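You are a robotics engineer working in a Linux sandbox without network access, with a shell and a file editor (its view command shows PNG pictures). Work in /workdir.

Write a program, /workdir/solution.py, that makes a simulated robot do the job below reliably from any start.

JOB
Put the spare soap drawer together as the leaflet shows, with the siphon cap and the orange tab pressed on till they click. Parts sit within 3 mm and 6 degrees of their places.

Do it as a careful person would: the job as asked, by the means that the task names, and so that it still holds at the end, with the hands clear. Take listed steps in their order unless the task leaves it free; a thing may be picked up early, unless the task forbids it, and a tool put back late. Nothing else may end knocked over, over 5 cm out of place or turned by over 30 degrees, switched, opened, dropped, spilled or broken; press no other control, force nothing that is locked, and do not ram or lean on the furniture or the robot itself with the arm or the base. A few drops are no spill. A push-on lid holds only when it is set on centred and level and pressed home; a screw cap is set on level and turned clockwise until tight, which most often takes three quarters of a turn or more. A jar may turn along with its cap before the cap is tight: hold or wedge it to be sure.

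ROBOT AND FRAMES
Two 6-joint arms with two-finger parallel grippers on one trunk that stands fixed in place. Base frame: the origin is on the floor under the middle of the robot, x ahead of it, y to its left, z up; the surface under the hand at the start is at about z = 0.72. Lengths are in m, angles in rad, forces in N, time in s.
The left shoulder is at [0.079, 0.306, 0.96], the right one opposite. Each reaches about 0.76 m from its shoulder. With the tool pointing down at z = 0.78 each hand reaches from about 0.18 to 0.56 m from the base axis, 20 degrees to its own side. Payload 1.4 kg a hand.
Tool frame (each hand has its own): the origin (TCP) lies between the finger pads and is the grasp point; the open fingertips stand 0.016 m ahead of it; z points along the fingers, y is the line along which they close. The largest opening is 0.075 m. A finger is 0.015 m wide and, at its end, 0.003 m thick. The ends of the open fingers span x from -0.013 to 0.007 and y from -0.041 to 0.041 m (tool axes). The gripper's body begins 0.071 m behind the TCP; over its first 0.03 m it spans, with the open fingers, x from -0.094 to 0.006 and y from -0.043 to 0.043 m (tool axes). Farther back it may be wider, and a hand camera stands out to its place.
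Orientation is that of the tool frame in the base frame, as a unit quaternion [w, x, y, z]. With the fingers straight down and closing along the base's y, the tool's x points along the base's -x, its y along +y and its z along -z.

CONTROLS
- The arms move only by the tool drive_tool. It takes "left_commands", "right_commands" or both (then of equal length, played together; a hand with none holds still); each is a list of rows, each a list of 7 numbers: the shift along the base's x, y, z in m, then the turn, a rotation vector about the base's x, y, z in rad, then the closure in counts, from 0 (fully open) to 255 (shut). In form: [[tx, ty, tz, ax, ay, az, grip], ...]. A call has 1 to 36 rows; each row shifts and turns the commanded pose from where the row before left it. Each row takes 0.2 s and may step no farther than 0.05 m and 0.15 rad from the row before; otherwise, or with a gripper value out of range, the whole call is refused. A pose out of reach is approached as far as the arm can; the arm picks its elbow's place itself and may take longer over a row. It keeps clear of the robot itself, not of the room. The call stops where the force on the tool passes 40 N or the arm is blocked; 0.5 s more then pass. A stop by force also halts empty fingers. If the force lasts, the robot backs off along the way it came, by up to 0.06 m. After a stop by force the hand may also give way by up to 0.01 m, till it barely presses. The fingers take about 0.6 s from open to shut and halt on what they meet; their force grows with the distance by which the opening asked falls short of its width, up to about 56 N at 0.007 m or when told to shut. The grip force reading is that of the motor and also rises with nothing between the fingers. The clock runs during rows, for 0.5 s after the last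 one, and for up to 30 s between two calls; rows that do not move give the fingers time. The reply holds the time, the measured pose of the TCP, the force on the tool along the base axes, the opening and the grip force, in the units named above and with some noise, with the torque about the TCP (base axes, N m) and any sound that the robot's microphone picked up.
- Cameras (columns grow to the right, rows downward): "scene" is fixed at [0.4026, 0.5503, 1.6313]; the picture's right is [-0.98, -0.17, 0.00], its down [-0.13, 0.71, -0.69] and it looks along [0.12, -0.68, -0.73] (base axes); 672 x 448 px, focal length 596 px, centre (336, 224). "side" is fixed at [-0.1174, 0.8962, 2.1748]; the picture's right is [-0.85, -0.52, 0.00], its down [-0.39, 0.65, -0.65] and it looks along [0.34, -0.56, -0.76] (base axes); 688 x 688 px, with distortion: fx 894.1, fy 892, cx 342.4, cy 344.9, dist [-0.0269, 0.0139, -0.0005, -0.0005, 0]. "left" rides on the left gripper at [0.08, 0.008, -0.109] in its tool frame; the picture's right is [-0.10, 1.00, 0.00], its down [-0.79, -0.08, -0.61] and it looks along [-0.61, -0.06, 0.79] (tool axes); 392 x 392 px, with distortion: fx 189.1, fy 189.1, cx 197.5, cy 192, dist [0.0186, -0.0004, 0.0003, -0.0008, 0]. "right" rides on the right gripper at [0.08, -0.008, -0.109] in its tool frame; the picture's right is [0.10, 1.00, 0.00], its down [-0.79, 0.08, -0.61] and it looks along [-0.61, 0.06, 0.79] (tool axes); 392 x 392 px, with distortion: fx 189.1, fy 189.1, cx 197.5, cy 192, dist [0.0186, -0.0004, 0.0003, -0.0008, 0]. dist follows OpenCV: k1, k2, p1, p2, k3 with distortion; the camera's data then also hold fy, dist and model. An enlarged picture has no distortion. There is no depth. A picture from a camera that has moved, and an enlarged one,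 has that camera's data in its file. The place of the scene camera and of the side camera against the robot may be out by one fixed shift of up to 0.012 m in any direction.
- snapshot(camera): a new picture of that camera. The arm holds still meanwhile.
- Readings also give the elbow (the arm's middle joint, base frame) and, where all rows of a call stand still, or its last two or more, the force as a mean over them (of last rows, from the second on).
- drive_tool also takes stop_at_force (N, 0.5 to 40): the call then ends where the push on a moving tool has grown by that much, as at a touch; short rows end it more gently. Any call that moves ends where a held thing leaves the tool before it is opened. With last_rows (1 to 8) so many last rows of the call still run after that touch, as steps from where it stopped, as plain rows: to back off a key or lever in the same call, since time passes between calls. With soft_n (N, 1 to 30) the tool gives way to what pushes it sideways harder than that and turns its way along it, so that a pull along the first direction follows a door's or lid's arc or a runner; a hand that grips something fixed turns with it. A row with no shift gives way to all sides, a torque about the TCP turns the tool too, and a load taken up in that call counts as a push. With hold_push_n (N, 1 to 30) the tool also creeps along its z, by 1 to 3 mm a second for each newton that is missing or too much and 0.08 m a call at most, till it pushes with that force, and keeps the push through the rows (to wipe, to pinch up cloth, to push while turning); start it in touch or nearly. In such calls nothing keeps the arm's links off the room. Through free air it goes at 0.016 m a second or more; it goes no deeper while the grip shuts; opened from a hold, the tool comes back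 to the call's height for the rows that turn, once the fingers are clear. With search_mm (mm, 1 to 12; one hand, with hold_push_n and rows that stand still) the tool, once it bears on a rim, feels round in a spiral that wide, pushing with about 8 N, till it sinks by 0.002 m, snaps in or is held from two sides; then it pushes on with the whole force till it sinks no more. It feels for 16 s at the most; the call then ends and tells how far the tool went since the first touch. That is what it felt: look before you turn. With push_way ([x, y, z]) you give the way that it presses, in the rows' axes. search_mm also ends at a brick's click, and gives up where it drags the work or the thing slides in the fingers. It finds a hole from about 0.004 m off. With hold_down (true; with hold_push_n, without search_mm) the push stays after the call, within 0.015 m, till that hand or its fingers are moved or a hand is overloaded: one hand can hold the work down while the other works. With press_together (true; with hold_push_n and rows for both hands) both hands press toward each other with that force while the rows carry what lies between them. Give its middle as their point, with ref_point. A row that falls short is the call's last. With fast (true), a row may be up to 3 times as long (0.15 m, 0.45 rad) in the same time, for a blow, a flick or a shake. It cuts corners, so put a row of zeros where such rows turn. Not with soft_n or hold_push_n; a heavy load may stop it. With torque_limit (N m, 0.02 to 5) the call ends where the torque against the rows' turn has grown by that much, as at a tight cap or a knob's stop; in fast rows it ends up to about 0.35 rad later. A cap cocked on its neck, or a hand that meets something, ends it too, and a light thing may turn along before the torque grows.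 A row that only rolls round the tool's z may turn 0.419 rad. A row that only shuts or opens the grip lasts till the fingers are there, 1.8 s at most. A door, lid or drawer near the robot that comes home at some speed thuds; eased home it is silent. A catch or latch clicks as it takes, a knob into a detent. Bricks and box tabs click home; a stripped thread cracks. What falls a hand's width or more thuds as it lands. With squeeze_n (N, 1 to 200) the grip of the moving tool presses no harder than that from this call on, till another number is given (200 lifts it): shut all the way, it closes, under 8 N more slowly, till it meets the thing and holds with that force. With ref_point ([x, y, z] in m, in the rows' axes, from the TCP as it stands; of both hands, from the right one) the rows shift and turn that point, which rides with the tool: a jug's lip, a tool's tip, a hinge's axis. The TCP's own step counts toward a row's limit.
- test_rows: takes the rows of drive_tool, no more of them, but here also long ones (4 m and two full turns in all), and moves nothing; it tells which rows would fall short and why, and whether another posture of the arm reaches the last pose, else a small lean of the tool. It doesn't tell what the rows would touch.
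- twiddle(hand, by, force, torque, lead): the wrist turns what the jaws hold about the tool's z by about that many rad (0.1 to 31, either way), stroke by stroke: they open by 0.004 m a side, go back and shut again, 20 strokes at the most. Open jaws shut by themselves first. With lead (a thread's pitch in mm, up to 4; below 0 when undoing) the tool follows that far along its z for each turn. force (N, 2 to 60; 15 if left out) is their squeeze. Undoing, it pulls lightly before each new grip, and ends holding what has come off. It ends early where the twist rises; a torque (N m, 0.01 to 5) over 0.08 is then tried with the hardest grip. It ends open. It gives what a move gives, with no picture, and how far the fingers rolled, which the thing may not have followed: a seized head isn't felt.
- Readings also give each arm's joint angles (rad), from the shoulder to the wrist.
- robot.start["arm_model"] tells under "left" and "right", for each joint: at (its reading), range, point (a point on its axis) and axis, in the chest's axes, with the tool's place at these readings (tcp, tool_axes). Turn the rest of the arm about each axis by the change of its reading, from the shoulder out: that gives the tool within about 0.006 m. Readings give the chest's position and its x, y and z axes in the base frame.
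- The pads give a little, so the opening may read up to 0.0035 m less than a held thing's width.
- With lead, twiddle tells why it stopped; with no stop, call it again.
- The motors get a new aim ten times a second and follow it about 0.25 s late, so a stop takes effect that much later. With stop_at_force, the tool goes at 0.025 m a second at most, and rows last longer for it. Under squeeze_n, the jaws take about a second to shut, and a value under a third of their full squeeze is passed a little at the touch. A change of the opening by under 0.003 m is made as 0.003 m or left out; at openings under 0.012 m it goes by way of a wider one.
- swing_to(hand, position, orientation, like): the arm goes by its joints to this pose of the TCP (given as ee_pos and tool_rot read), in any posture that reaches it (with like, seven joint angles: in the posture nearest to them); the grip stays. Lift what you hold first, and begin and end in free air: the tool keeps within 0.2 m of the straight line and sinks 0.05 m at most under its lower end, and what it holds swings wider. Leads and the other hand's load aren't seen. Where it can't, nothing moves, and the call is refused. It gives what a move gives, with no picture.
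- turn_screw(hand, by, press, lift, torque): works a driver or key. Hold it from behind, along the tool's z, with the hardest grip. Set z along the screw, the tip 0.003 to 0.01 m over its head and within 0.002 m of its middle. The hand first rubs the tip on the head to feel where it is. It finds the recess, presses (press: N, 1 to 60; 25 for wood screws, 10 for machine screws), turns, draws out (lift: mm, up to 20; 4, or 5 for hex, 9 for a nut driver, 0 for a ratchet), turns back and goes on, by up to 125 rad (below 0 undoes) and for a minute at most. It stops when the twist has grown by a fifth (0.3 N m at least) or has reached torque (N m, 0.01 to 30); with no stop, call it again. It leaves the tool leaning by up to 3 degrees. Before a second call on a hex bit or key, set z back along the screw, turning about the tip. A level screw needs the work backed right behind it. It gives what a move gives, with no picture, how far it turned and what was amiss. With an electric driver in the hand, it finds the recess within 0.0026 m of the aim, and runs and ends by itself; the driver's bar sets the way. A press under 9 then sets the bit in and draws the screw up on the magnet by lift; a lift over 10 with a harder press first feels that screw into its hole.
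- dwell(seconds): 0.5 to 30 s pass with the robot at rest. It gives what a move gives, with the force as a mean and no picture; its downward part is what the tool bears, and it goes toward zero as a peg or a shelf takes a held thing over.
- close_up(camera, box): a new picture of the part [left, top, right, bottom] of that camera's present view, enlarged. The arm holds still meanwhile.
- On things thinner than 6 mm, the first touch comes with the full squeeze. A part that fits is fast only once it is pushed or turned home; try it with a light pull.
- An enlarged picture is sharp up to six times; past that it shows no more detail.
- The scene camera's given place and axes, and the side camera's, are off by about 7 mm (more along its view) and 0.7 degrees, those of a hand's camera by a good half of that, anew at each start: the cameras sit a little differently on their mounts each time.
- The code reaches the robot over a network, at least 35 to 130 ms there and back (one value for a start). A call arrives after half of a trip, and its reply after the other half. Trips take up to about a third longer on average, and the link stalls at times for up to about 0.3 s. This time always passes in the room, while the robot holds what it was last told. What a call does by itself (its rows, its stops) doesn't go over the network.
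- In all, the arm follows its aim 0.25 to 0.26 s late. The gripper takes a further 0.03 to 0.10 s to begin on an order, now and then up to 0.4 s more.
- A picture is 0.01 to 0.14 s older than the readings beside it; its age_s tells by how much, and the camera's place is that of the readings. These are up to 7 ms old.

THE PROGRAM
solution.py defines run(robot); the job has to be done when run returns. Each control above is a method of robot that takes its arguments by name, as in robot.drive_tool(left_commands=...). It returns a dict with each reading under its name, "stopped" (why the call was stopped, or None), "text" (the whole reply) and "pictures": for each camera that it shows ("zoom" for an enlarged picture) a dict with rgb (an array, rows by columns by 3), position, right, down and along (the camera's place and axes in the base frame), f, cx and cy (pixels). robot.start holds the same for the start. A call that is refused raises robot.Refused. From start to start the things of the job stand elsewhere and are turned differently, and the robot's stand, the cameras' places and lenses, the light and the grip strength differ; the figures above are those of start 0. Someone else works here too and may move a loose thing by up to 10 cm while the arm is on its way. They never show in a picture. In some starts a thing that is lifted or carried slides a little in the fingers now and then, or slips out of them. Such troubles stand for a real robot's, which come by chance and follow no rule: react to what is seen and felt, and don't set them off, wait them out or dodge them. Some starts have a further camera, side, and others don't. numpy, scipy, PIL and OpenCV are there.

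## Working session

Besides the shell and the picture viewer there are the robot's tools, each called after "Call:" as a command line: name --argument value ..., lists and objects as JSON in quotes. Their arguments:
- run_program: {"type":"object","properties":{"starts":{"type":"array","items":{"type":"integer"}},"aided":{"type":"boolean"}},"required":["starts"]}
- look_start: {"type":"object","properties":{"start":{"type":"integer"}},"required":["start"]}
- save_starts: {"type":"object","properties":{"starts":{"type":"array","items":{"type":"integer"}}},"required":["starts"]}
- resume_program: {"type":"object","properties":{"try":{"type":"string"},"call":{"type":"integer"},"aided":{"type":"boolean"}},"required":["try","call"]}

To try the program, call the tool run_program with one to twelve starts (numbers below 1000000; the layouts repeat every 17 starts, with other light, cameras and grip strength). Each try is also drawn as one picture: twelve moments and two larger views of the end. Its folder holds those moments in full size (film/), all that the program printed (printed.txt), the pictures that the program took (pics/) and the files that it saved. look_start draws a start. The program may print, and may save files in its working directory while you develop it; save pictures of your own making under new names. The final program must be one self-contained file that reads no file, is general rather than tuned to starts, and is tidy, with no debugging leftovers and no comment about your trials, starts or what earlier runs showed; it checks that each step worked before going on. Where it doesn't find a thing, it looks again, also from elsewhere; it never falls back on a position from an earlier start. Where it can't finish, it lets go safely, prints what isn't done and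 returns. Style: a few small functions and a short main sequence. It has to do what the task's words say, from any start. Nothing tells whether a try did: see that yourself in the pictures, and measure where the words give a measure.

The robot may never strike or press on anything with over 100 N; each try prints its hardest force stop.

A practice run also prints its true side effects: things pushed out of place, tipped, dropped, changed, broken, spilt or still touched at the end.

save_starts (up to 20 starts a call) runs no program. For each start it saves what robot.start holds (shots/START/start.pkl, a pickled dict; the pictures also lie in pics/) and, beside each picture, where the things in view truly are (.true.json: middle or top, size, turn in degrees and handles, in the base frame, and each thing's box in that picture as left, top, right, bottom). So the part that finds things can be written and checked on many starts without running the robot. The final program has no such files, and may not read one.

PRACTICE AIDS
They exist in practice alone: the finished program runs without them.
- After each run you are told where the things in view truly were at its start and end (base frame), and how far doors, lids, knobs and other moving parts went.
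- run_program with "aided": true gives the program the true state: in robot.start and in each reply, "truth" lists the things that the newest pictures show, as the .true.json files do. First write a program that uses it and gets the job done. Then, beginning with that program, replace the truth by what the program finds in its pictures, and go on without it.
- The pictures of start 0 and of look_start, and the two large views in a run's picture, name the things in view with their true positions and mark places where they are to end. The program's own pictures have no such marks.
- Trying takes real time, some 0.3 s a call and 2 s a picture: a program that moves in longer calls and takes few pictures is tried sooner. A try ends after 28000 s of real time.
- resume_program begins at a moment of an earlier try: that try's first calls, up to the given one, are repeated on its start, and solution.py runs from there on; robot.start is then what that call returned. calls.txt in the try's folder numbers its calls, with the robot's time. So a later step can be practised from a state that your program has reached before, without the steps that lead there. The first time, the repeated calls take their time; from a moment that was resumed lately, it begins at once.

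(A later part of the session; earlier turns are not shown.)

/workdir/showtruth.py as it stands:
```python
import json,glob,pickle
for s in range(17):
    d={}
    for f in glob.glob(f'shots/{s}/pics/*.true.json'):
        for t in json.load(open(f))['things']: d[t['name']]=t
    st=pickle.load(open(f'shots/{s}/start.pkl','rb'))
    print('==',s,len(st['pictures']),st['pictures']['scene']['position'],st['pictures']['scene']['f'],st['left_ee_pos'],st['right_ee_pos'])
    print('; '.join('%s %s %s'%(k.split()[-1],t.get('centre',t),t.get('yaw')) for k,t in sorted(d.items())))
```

```bash
cd /workdir; ls -la . dev src runs; cat dev/base.py; cat dev/cad.py
```

```text
.:
total 5308
drwxr-xr-x  8 agent agent    4096 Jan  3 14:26 .
drwxr-xr-x 22 root  root     4096 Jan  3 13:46 ..
drwxr-xr-x  2 agent agent    4096 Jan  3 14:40 dev
-rw-r--r--  1 agent agent    1041 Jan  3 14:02 kin0.py
-rw-r--r--  1 agent agent 1684768 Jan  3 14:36 m1.png
-rw-r--r--  1 agent agent 1678655 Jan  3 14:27 m2.png
-rw-r--r--  1 agent agent 2012061 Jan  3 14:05 m3.png
drwxr-xr-x  2 agent agent    4096 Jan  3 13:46 pics
drwxr-xr-x 14 agent agent    4096 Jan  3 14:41 runs
drwxr-xr-x 19 agent agent    4096 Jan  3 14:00 shots
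-rw-r--r--  1 agent agent     473 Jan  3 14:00 showtruth.py
-rw-r--r--  1 agent agent    4886 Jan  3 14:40 solution.py
drwxr-xr-x  2 agent agent    4096 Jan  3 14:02 src
drwxr-xr-x  3 agent agent    4096 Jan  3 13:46 start0

dev:
total 95980
drwxr-xr-x 2 agent agent     4096 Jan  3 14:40 .
drwxr-xr-x 8 agent agent     4096 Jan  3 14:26 ..
-rw-r--r-- 1 agent agent     1471 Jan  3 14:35 arm1.py
-rw-r--r-- 1 agent agent      621 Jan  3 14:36 arm2.py
-rw-r--r-- 1 agent agent   279707 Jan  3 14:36 arm3.pkl
-rw-r--r-- 1 agent agent     2111 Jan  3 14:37 arm3.py
-rw-r--r-- 1 agent agent   279943 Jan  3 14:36 arm9.pkl
-rw-r--r-- 1 agent agent     2811 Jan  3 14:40 base.py
-rw-r--r-- 1 agent agent     9789 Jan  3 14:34 cad.py
-rw-r--r-- 1 agent agent      558 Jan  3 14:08 calib0.py
-rw-r--r-- 1 agent agent      958 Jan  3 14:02 exp1.py
-rw-r--r-- 1 agent agent      974 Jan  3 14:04 exp2.py
-rw-r--r-- 1 agent agent     1839 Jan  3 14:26 exp3.py
-rw-r--r-- 1 agent agent     1797 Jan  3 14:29 exp4.py
-rw-r--r-- 1 agent agent     2075 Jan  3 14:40 exp5.py
-rw-r--r-- 1 agent agent     1447 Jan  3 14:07 fit_body.py
-rw-r--r-- 1 agent agent     2600 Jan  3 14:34 fit_finger.py
-rw-r--r-- 1 agent agent     1031 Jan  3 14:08 fit_parts.py
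-rw-r--r-- 1 agent agent 97626429 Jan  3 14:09 parts0.pkl
-rw-r--r-- 1 agent agent     1705 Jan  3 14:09 shapes0.py
-rw-r--r-- 1 agent agent     1086 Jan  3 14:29 ut.py
-rw-r--r-- 1 agent agent     1524 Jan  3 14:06 zl.py

runs:
total 56
drwxr-xr-x 14 agent agent 4096 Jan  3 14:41 .
drwxr-xr-x  8 agent agent 4096 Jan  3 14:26 ..
drwxr-xr-x  4 agent agent 4096 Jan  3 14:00 002_start4
drwxr-xr-x  4 agent agent 4096 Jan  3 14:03 003_start4
drwxr-xr-x  4 agent agent 4096 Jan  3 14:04 004_start12
drwxr-xr-x  4 agent agent 4096 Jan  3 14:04 004_start14
drwxr-xr-x  4 agent agent 4096 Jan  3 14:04 004_start16
drwxr-xr-x  4 agent agent 4096 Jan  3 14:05 004_start2
drwxr-xr-x  4 agent agent 4096 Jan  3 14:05 004_start3
drwxr-xr-x  4 agent agent 4096 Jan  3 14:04 004_start5
drwxr-xr-x  4 agent agent 4096 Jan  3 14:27 005_start5
drwxr-xr-x  4 agent agent 4096 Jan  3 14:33 006_start3
drwxr-xr-x  4 agent agent 4096 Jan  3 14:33 006_start9
drwxr-xr-x  4 agent agent 4096 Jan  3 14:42 007_start9

src:
total 8
drwxr-xr-x 2 agent agent 4096 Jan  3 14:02 .
drwxr-xr-x 8 agent agent 4096 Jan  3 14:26 ..
import numpy as np, cv2, pickle, time
from scipy.spatial.transform import Rotation as Rot
np.set_printoptions(precision=4,suppress=True,linewidth=170)
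def rv(v): return Rot.from_rotvec(v).as_matrix()
def rlog(R): return Rot.from_matrix(R).as_rotvec()
def pose(p=(0,0,0),R=np.eye(3)):
    T=np.eye(4);T[:3,:3]=R;T[:3,3]=p;return T
def inv(T): return pose(-T[:3,:3].T@T[:3,3],T[:3,:3].T)
def rx(a): c,s=np.cos(a),np.sin(a);return np.array([[1,0,0],[0,c,-s],[0,s,c]])
def ry(a): c,s=np.cos(a),np.sin(a);return np.array([[c,0,s],[0,1,0],[-s,0,c]])
def rz(a): c,s=np.cos(a),np.sin(a);return np.array([[c,-s,0],[s,c,0],[0,0,1]])
DOWN=np.diag([-1.,1,-1])
LIM=np.array([[-2.583,3.019],[-1.535,2.059],[0.035,3.054],[-1.535,1.535],[0.035,3.106],[-2.059,2.059]])
def sgn(h): return 1 if h=='left' else -1
def fk(h,q):
    s=sgn(h);R=rz(-s*q[0]);p=np.array([.06,.3*s,.96])+R@[.02,0,0]
    R=R@ry(q[1]);p=p+R@[0,0,.264]
    R=R@ry(q[2]-np.pi/2);p=p+R@[.245,0,.06]
    R=R@ry(q[3]-np.pi/2);p=p+R@[0,0,-.074]
    R=R@rx(s*(q[4]-np.pi/2))@rz(s*q[5]);p=p+R@[-.044,0,-.1663]
    return pose(p,R@DOWN)
def ik(h,T):
    s=sgn(h);R=T[:3,:3]@DOWN;W=T[:3,3]-R@[-.044,0,-.1663]-[.06,.3*s,.96]
    a=np.arctan2(W[1],W[0]);M=rz(-a)@R
    yaw=np.arcsin(np.clip(-M[1,2],-1,1));pit=np.arctan2(M[0,2],M[2,2]);roll=np.arctan2(M[1,0],M[1,1])
    r=np.hypot(W[0],W[1])-.02+.074*np.sin(pit);z=W[2]+.074*np.cos(pit)
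    l1,l2,b=.264,np.hypot(.245,.06),np.arctan2(.06,.245);d=np.hypot(r,z)
    c=(d*d-l1*l1-l2*l2)/(2*l1*l2)
    if abs(c)>1: return None
    e=np.arccos(c);q2=np.arctan2(r,z)-np.arctan2(l2*np.sin(e),l1+l2*c);q3=e+b
    return np.array([-s*a,q2,q3,pit+np.pi-q2-q3,np.pi/2+s*yaw,s*roll])
def ok(q,m=0.03): return q is not None and np.all(q>LIM[:,0]+m) and np.all(q<LIM[:,1]-m)
def joints(r,h): return np.array(r[h+'_joint angles'])[[0,1,3,4,5,6]]
def tool(r,h):
    w,x,y,z=r[h+'_tool_rot'];return pose(r[h+'_ee_pos'],Rot.from_quat([x,y,z,w]).as_matrix())
def quat(R):
    x,y,z,w=Rot.from_matrix(R).as_quat();return [w,x,y,z]
def campose(p):
    R=np.array([p['right'],p['down'],p['along']]).T;U,_,V=np.linalg.svd(R);return pose(p['position'],U@V)
def proj(p,X):
    C=inv(campose(p));Y=np.atleast_2d(X)@C[:3,:3].T+C[:3,3];x,y=Y[:,0]/Y[:,2],Y[:,1]/Y[:,2]
    if p.get('dist') is not None:
        k1,k2,p1,p2,k3=p['dist'];r2=x*x+y*y;k=1+k1*r2+k2*r2*r2+k3*r2**3
        x,y=x*k+2*p1*x*y+p2*(r2+2*x*x),y*k+p1*(r2+2*y*y)+2*p2*x*y
    return np.c_[p['f']*x+p['cx'],p.get('fy',p['f'])*y+p['cy']]
def mount(h):
    s=sgn(h);R=np.array([[-.0967*s,-.7867,-.6097],[.9953,-.0764*s,-.0598*s],[0,-.6126,.7904]]);U,_,V=np.linalg.svd(R)
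    return pose([.08,.008*s,-.109 if s>0 else -.1107],U@V)
def jac(h,q):
    T=fk(h,q);return np.array([np.r_[(fk(h,q+1e-5*e)[:3,3]-T[:3,3]),rlog(fk(h,q+1e-5*e)[:3,:3]@T[:3,:3].T)]/1e-5 for e in np.eye(6)]).T
import sys; sys.path.insert(0,'/workdir/dev')
from base import *
I3=np.eye(3)
def box(x0,x1,y0,y1,z0,z1,r=0.): return ('box',np.array([x0,y0,z0],float),np.array([x1,y1,z1],float),r)
def cb(w,d,z0,z1,r=0.,x=0,y=0): return box(x-w/2,x+w/2,y-d/2,y+d/2,z0,z1,r)
def cyl(rad,z0,z1,r=0.,x=0,y=0,bore=0): return ('cyl',rad,z0,z1,r,x,y,bore)
def taper(w0,d0,z0,w1,d1,z1,x=0,y=0): return ('tap',(z0,x-w0/2,x+w0/2,y-d0/2,y+d0/2),(z1,x-w1/2,x+w1/2,y-d1/2,y+d1/2))
def tub(w,d,z0,z1,t): return [box(-w/2,-w/2+t,-d/2,d/2,z0,z1),box(w/2-t,w/2,-d/2,d/2,z0,z1),box(-w/2+t,w/2-t,-d/2,-d/2+t,z0,z1),box(-w/2+t,w/2-t,d/2-t,d/2,z0,z1)]
class Shape:
    def __init__(s,prims,step=2.,like=None,caps=True):
        s.caps=caps
        s.counts=[];rows=[];s.solids=[];it=iter(like.counts) if like else None
        def line(a,b,A,B,r,k):
            L=np.linalg.norm(b-a);n=next(it) if it else max(1,int(L/step));s.counts.append(n)
            for f in (np.arange(n)+.5)/n: rows.append(np.r_[a+f*(b-a),(b-a)/max(L,1e-9),A,B,r,k])
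        def ring(c,R,A,sg,r,k):
            n=next(it) if it else max(12,int(2*np.pi*R/step));s.counts.append(n)
            for a in np.arange(n)*2*np.pi/n:
                e=np.array([np.cos(a),np.sin(a),0]);rows.append(np.r_[c+R*e,np.cross(I3[2],e),A,sg*e,r,k])
        for k,p in enumerate(prims):
            if p[0]=='box':
                _,lo,hi,r=p;s.solids.append(np.c_[np.r_[I3,-I3],np.r_[hi,-lo]-.3*r])
                for t in range(3):
                    i,j=(t+1)%3,(t+2)%3
                    for si in(-1,1):
                        for sj in(-1,1):
                            a=lo+r;a[i]=hi[i]-r if si>0 else a[i];a[j]=hi[j]-r if sj>0 else a[j];b=a.copy();b[t]=hi[t]-r
                            line(a,b,si*I3[i],sj*I3[j],r,k)
            elif p[0]=='tap':
                lo,hi=[[np.array([c[i],c[j],c[0]],float) for i,j in((2,4),(1,4),(1,3),(2,3))] for c in p[1:]];z0,z1=p[1][0],p[2][0]
                N=[np.cross(lo[(i+1)%4]-lo[i],hi[i]-lo[i]) for i in range(4)];N=[n/np.linalg.norm(n) for n in N]
                s.solids.append(np.array([np.r_[n,n@a] for n,a in zip(N,lo)]+[[0,0,1,z1],[0,0,-1,-z0]]))
                for i in range(4):
                    line(lo[i],hi[i],N[i],N[i-1],0,k)
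                    if s.caps: line(lo[i],lo[(i+1)%4],N[i],-I3[2],0,k)
                    if s.caps or z1>0: line(hi[i],hi[(i+1)%4],N[i],I3[2],0,k)
            else:
                _,R,z0,z1,r,x,y,bore=p;c=np.array([x,y,0.]);a=np.arange(16)*np.pi/8;N=np.c_[np.cos(a),np.sin(a),0*a]
                s.solids.append(np.r_[np.c_[N,N@c+R*.97-.3*r],[[0,0,1,z1-.3*r],[0,0,-1,-z0]]])
                for si in(-1,1):
                    for sj in(-1,1): line(c+z0*I3[2],c+(z1-r)*I3[2],si*I3[0],sj*I3[1],R,k)
                ring(c+z0*I3[2],R,-I3[2],1,0,k);ring(c+(z1-r)*I3[2],R-r,I3[2],1,r,k)
                if bore: ring(c+z0*I3[2],bore,-I3[2],-1,0,k)
        E=np.array(rows);s.own=E[:,13].astype(int)
        if like: s.keep=like.keep
        else:
            P,A,B,r=E[:,:3],E[:,6:9],E[:,9:12],E[:,12:13];s.keep=np.ones(len(E),bool)
            for k,H in enumerate(s.solids):
                for Q in(P+.05*(A-B),P+.05*(B-A),P+.05*(A+B)):
                    Q=Q+.75*r*(A+B);s.keep&=~((Q@H[:,:3].T<H[:,3]).all(1)&(s.own!=k))
        E=E[s.keep];s.own=s.own[s.keep];s.P,s.T,s.A,s.B,s.r=E[:,:3]/1e3,E[:,3:6],E[:,6:9],E[:,9:12],E[:,12]/1e3
        s.solids=[H*[1,1,1,1e-3] for H in s.solids]
    def outline(s,eye):
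        v=eye-s.P;v/=np.linalg.norm(v,axis=1)[:,None];n=np.cross(s.T,v);n/=np.linalg.norm(n,axis=1)[:,None]+1e-9
        n*=np.where((n*(s.A+s.B)).sum(1)<0,-1,1)[:,None];a,b=(s.A*v).sum(1),(s.B*v).sum(1)
        d=np.linalg.norm(eye-s.P,axis=1);sn=(s.r/d)[:,None]
        return s.P+s.r[:,None]*(n*np.sqrt(1-sn**2)+sn*v),np.where(s.r>0,a*b<0,np.maximum(a,b)>.03),a*b<0
    def visible(s,eye):
        X,ok,sil=s.outline(eye)
        i=np.flatnonzero(ok);ok[i]=~blocked(X[i]+2e-4*(s.A+s.B)[i],eye,s.solids)
        return X,ok,sil
def blocked(X,eye,solids):
    out=np.zeros(len(X),bool)
    for H in solids:
        f0=X@H[:,:3].T-H[:,3];f1=H[:,:3]@eye-H[:,3];d=f0-f1;d[np.abs(d)<1e-12]=1e-12;t=f0/d
        out|=np.where(d>0,t,0).max(1).clip(0)<np.where(d<0,t,1).min(1).clip(None,1)
    return out
def prep(p):
    if 'img' not in p: p['img']=cv2.GaussianBlur(p['rgb'].astype(np.float32)+12,(0,0),.7)
    return p['img']
def search(p,u,n,R,sig):
    img=prep(p);s=np.arange(-R-1,R+1.01,.5);t=np.c_[-n[:,1],n[:,0]];prof=0
    for k in(-2,-1,0,1,2):
        q=(u[:,None]+s[None,:,None]*n[:,None]+k*t[:,None]-.5).astype(np.float32)
        prof=prof+cv2.remap(img,q[...,0],q[...,1],cv2.INTER_LINEAR,borderMode=cv2.BORDER_REPLICATE)/5
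    d=prof[:,2:]-prof[:,:-2];m=d.mean(2,keepdims=True);g=np.sqrt(m[...,0]**2+3*((d-m)**2).sum(2));s=s[1:-1]
    lum=prof[:,1:-1].mean(2);pk=(g[:,1:-1]>=g[:,2:])&(g[:,1:-1]>g[:,:-2]);sc=pk*np.sqrt((g/lum)[:,1:-1])*np.exp(-.5*(s[1:-1]/sig)**2)
    j=sc.argmax(1)+1;i=np.arange(len(u));a,b,c=g[i,j-1],g[i,j],g[i,j+1]
    return s[j]+.25*((a-c)/(a-2*b+c-1e-9)).clip(-1,1),b/lum[i,j]*(sc.max(1)>0)
def xf(T,X): return X@T[:3,:3].T+T[:3,3]
def bump(T,x): return pose(T[:3,3]+x[:3],rv(x[3:6])@T[:3,:3])
def match(p,sh,T,sig,extra=None):
    eye=xf(inv(T),np.array(p['position']));X,ok,sil=sh.visible(eye)
    if extra is not None: ok&=extra(X,eye)
    u=proj(p,xf(T,X));t=proj(p,xf(T,X+1e-3*sh.T))-u;L=np.linalg.norm(t,axis=1);H,W=p['rgb'].shape[:2]
    ok&=(u>4).all(1)&(u[:,0]<W-4)&(u[:,1]<H-4)&(L>.25*np.percentile(L,90))
    i=np.flatnonzero(ok);n=np.c_[t[i,1],-t[i,0]]/L[i,None];d,g=search(p,u[i],n,int(2.5*sig)+1,sig)
    return i,u[i]+d[:,None]*n,n,g,d
def refine(p,sh,T,sigs=(8,6,4,3,2,1.5,1.5,1),extra=None,rot=.02,dz=.03):
    T0=T
    for sig in sigs:
        i,u,n,g,d=match(p,sh,T,sig,extra);X=sh.outline(xf(inv(T),np.array(p['position'])))[0][i]
        for it in range(3):
            f=lambda x:((proj(p,xf(bump(T,x),X))-u)*n).sum(1)
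            r=f(np.zeros(6));J=np.array([(f(1e-5*e)-r)/1e-5 for e in np.eye(6)]).T
            w=g/(g+.03)/(1+(r/(.5*sig))**2)/sig**2*.3;L=np.diag(1/np.array([.03,.03,dz]+[rot,rot,1])**2)
            e=np.r_[T[:3,3]-T0[:3,3],rlog(T[:3,:3]@T0[:3,:3].T)]
            T=bump(T,-np.linalg.solve(J.T@(w[:,None]*J)+L,J.T@(w*r)+L@e))
    return T,np.mean((np.abs(r)<1)*g/(g+.02))
def coarse(p,sh,T,R=90,yaws=(0,),scales=(1,)):
    img=cv2.GaussianBlur(np.log(prep(p)),(0,0),1.);gx=cv2.Sobel(img,-1,1,0)/8;gy=cv2.Sobel(img,-1,0,1)/8;maps=[]
    for a in np.arange(8)*np.pi/8:
        d=gx*np.cos(a)+gy*np.sin(a);e=-gx*np.sin(a)+gy*np.cos(a);g=(np.linalg.norm(d,axis=2)-np.linalg.norm(e,axis=2)).clip(0);g=g/(g+.03)
        maps.append(np.pad(cv2.GaussianBlur(g,(0,0),2),R+400))
    best=(-1,)
    for yaw in yaws:
      for scl in scales:
        T1=bump(T,np.r_[(T[:3,3]-p['position'])*(scl-1),0,0,yaw]);X,ok,_=sh.visible(xf(inv(T1),np.array(p['position'])));u=proj(p,xf(T1,X[ok]));t=proj(p,xf(T1,(X+1e-3*sh.T)[ok]))-u
        b=np.round((np.arctan2(t[:,1],t[:,0])+np.pi/2)/(np.pi/8)).astype(int)%8;S=0
        for (x,y),k in zip(u.astype(int).clip(-399,840)+400,b): S=S+maps[k][y:y+2*R+1,x:x+2*R+1]
        y,x=np.unravel_index(S.argmax(),S.shape);C=campose(p);z=xf(inv(C),T1[:3,3])[2]
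        best=max(best,(S.max()/len(u),bump(T1,np.r_[C[:3,:3]@[x-R,y-R,0]*z/p['f'],0,0,0])),key=lambda a:a[0])
    return best[1]
def draw(p,sh,T,im=None,k=1,extra=None,col=(255,0,0)):
    if im is None: im=cv2.resize((255*(p['rgb']/255.)**.7).astype(np.uint8),None,fx=k,fy=k,interpolation=cv2.INTER_CUBIC)
    eye=xf(inv(T),np.array(p['position']));X,ok,_=sh.visible(eye)
    if extra is not None: ok&=extra(X,eye)
    for u in proj(p,xf(T,X[ok]))*k-.5: cv2.circle(im,(int(u[0]*16),int(u[1]*16)),14,col,-1,cv2.LINE_AA,4)
    return im
def fitparams(make,par,free,views,step=2.,rounds=(3,2,1.5,1,1),extra=None,rot=.015,dz=.05,z0=None):
    par=dict(par);T0=[v[1] for v in views]
    for sig in rounds:
        base=Shape(make(**par),step);var=[Shape(make(**{**par,k:par[k]+.01}),step,base) for k in free];m=len(free);N=m+6*len(views)
        M=[match(p,base,T,sig,extra) for p,T in views];x=np.zeros(N);blocks=[]
        for v,((p,T),(i,u,n,g,d)) in enumerate(zip(views,M)):
            eye=xf(inv(T),np.array(p['position']));X=base.outline(eye)[0][i]
            f=lambda T,X:((proj(p,xf(T,X))-u)*n).sum(1);r=f(T,X);J=np.zeros((len(r),N))
            for k,s in enumerate(var): J[:,k]=(f(T,s.outline(eye)[0][i])-r)/.01
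            for k,e in enumerate(np.eye(6)): J[:,m+6*v+k]=(f(bump(T,1e-5*e),X)-r)/1e-5
            blocks.append((r,J,g))
        r,J,g=[np.concatenate(b) for b in zip(*blocks)]
        L=np.diag(1/np.r_[[2.]*m,[.05,.05,dz,rot,rot,1]*len(views)]**2);e=np.r_[np.zeros(m),np.concatenate([np.r_[0,0,0 if z0 is None else T[2,3]-z0,rlog(T[:3,:3]@t[:3,:3].T) if z0 is None else np.cross([0,0,1],T[:3,2])] for (p,T),t in zip(views,T0)])]
        for it in range(6):
            w=g/(g+.03)/(1+((r+J@x)/(.5*sig))**2)*.5;H=J.T@(w[:,None]*J)+L;x=-np.linalg.solve(H,J.T@(w*r)+L@e)
        for k,dx in zip(free,x): par[k]+=dx
        views=[(p,bump(T,x[m+6*v:m+6*v+6])) for v,(p,T) in enumerate(views)]
    sd=np.sqrt(np.diag(np.linalg.inv(H)))
    print(' '.join('%s=%.2f(%.2f)'%(k,par[k],s) for k,s in zip(free,sd)),'| med %.2f'%np.median(np.abs(r+J@x)))
    return par,views
def around(im,p,c,size,k=1,out=400):
    u=proj(p,c)[0]*k;s=size*p['f']*k/np.linalg.norm(np.array(c)-p['position'])/out
    return cv2.warpAffine(im,np.array([[s,0,u[0]-s*out/2],[0,s,u[1]-s*out/2]]),(out,out),flags=cv2.INTER_AREA|cv2.WARP_INVERSE_MAP)

import inspect
def defaults(f): return {k:v.default for k,v in inspect.signature(f).parameters.items()}
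def recam(p,D):
    C=D@campose(p);q={k:v for k,v in p.items() if k!='img'};q.update(position=C[:3,3],right=C[:3,0],down=C[:3,1],along=C[:3,2]);return q
```

```bash
cd /workdir; cat dev/shapes0.py; cat dev/fit_finger.py; cat dev/ut.py; cat dev/showtruth.py
```

```text
from cad import *
def body(z0=.7):
    H=50
    P=[box(-80,-77,-75,95,z0,H),box(77,80,-75,95,z0,H),box(-77,77,92,95,z0,H),box(-22,-18.5,-75,92,z0,H),box(31.5,35,-75,92,z0,H),box(-18.5,31.5,16,92,z0,H),box(35,77,38,41,z0,H),box(-77,77,-75,92,z0,3),
       box(-80,80,-95,-89.3,z0,H),box(-80,80,-80.7,-75,z0,H),box(-80,-56.3,-89.3,-80.7,z0,H),box(-43.7,43.7,-89.3,-80.7,z0,H),box(56.3,80,-89.3,-80.7,z0,H),taper(10.5,16.5,H,8,14,58,6.5,62)]
    for a,b in((-77,-73),(-26,-22)): P+=[box(a,b,22.35,25.3,3,48),box(a,b,14.7,17.65,3,48)]
    return P
def sieve(w=41,d=50,h=44,t=2.5,z0=2.,dt=6,dh=50,hw=24,hd=12,h0=50,h1=63,r=2):
    return tub(w,d,z0,h,t)+[cb(w-2*t,d-2*t,z0,4),cb(w-2*t,dt,2,dh),cb(hw,hd,h0,h1,r)]
def cup(w=49,d=90,h=56,t=3,z0=2.,py=17,pr=4,ph=34,br=8,bh=5,pt=3):
    return tub(w,d,z0,h,t)+[cb(w-2*t,d-2*t,z0,3),cyl(pr,bh,ph-3,0,0,py),cyl(pt,ph-3,ph,0,0,py),cyl(br,3,bh,0,0,py)]
def grid(w=49,d=90,z0=6,z1=9.5,hw=12,hd=32,h1=22,r=2,sx=12.5,sw=10,sd=5,y1=22,y2=32):
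    xs=[-w/2,-sx-sw/2,-sx+sw/2,sx-sw/2,sx+sw/2,w/2];ys=[-d/2,-y2-sd/2,-y2+sd/2,-y1-sd/2,-y1+sd/2,y1-sd/2,y1+sd/2,y2-sd/2,y2+sd/2,d/2]
    return [box(xs[i],xs[i+1],-d/2,d/2,z0,z1) for i in(0,2,4)]+[box(xs[i],xs[i+1],ys[j],ys[j+1],z0,z1) for i in(1,3) for j in(0,2,4,6,8)]+[cb(hw,hd,z1-2,h1,r)]
def gate(w=54,t=4,h=49,hw=26,hd=12,h0=49,h1=61,r=2):
    return [cb(w,t,16,h),cb(hw,hd,h0,h1,r)]
def tab(w=28,d=38,h=13.5,r=1,z0=0.):
    return [cb(w,d,z0,9),cb(w,d,7,h,r)]
def panel(w=180,t=12,h=68,r=3,lw=150,ld=20,l0=52,l1=56,px=50,pw=12,pd=8,py=10,p0=32):
    return [box(-w/2,w/2,-t,0,0,h,r),box(-lw/2,lw/2,0,ld,l0,l1),cb(pw,pd,p0,l0,0,px,py),cb(pw,pd,p0,l0,0,-px,py)]
def cap(R=8,L=41,r=2,b=4): return [cyl(R,-L/2,L/2,r,0,0,b)]
from cad import *
from ut import montage,gam
def finger(w,zt=14.6,xt=5.8,xb=-6.1,tt=3,z1=-12.6,x1=6.8,b1=-28.1,t1=7.1,i1=.5,z2=-40,x2=7.2,b2=-52,t2=18.2,i2=2.1,z3=-55,x3=9,b3=-95,t3=22.2,i3=2.5):
    L=[(z3,b3,x3,i3,t3),(z2,b2,x2,i2,t2),(z1,b1,x1,i1,t1),(zt,xb,xt,0,tt)];P=[]
    for s in(1,-1):
        M=[(z,a,b)+((w/2+i,w/2+t) if s>0 else(-w/2-t,-w/2-i)) for z,a,b,i,t in L];P+=[('tap',M[k],M[k+1]) for k in range(3)]
    return P
def loc(p,h): return recam(p,mount(h)@inv(campose(p)))
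if __name__=='__main__':
    G=[]
    o=pickle.load(open('../runs/005_start5/grip.pkl','rb'))
    for h in('left','right'): G.append([(loc(p,h),{'0':74.9,'128':37.1,'200':16.,'255':0.}[t[4:]]) for t,c,p,r in o if c==h and t.startswith('ownz') and t!='ownz255'])
    for s in range(17):
        st=pickle.load(open(f'../shots/{s}/start.pkl','rb'))
        for h in('left','right'):
            if s!=5: G.append([(loc(st['pictures'][h],h),74.9)])
    par={k:v for k,v in defaults(finger).items() if k!='w'};free=[k for k in par if k not in('z2','z3','b3')];m=len(free)
    sh=Shape(finger(74.9,**par),1.5,caps=False);Ts=[coarse(g[0][0],sh,np.eye(4),R=12 if len(g)==1 else 24,scales=(.96,1,1.04)) for g in G]
    for sig in(4,3,2,2,1.5,1.5,1,1):
        S={}
        for w in(74.9,37.1,16.,0.):
            b=Shape(finger(w,**par),1.5,caps=False);S[w]=b,[Shape(finger(w,**{**par,k:par[k]+.01}),1.5,b,caps=False) for k in free]
        N=m+6*len(G);H=np.zeros((N,N));bb=np.zeros(N);res=[]
        for v,(g,T) in enumerate(zip(G,Ts)):
            for p,w in g:
                b,var=S[w];i,u,n,gg,d=match(p,b,T,sig);eye=xf(inv(T),p['position']);X=b.outline(eye)[0][i]
                f=lambda T,X:((proj(p,xf(T,X))-u)*n).sum(1);r=f(T,X)
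                J=np.array([(f(T,s.outline(eye)[0][i])-r)/.01 for s in var]+[(f(bump(T,1e-5*e),X)-r)/1e-5 for e in np.eye(6)]).T
                wt=gg/(gg+.05)/(1+(r/(.5*sig))**2)*.3;ix=np.r_[:m,m+6*v:m+6*v+6];H[np.ix_(ix,ix)]+=J.T@(wt[:,None]*J);bb[ix]+=J.T@(wt*r);res+=list(np.abs(r))
            L=1/np.array([.003]*3+[.005]*3)**2;ix=np.arange(m+6*v,m+6*v+6);H[ix,ix]+=L;bb[ix]+=L*np.r_[T[:3,3],rlog(T[:3,:3])]
        H[np.arange(m),np.arange(m)]+=.3;x=-np.linalg.solve(H,bb)
        for k,dx in zip(free,x): par[k]+=dx
        Ts=[bump(T,x[m+6*v:m+6*v+6]) for v,T in enumerate(Ts)]
    print({k:round(float(v),1) for k,v in par.items()},np.median(res));D=np.array([np.r_[T[:3,3]*1e3,np.degrees(rlog(T[:3,:3]))] for T in Ts]);print(D[:2],D.mean(0),D.std(0),np.abs(D).max(0))
    montage([draw(p,Shape(finger(w,**par),1.5,caps=False),Ts[1],k=2)[60:600] for p,w in G[1]],n=2)
import sys; sys.path.insert(0,'/workdir/dev')
from base import *
def montage(ims,name='/workdir/m1.png',n=3,k=1):
    h=max(i.shape[0] for i in ims);w=max(i.shape[1] for i in ims);m=(len(ims)+n-1)//n
    M=np.zeros((h*m,w*n,3),np.uint8)
    for j,i in enumerate(ims): M[j//n*h:j//n*h+i.shape[0],j%n*w:j%n*w+i.shape[1]]=i
    cv2.imwrite(name,cv2.resize(M[...,::-1],None,fx=k,fy=k,interpolation=cv2.INTER_AREA if k<1 else cv2.INTER_CUBIC))
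def gam(i,g=.7): return (255*(i/255.)**g).astype(np.uint8)
def ortho(z,T,o,ex,ey,xr,yr,sc=5,grid=10,g=.6):
    xs=np.arange(xr[0]*sc,xr[1]*sc)/sc;ys=np.arange(yr[1]*sc,yr[0]*sc,-1)/sc
    X,Y=np.meshgrid(xs,ys);P=(np.array(o)+X[...,None]*ex+Y[...,None]*ey).reshape(-1,3)/1000
    u=(proj(z,P@T[:3,:3].T+T[:3,3])-.5).reshape(*X.shape,2).astype(np.float32)
    im=gam(cv2.remap(z['rgb'],u[...,0],u[...,1],cv2.INTER_CUBIC),g)
    for x in range(xr[0]//grid*grid,xr[1],grid):
        for y in range(yr[0]//grid*grid,yr[1],grid):
            cv2.circle(im,(int((x-xr[0])*sc),int((yr[1]-y)*sc)),1,(255,0,0) if x and y else (255,255,0),-1)
    return imcat: dev/showtruth.py: No such file or directory
```

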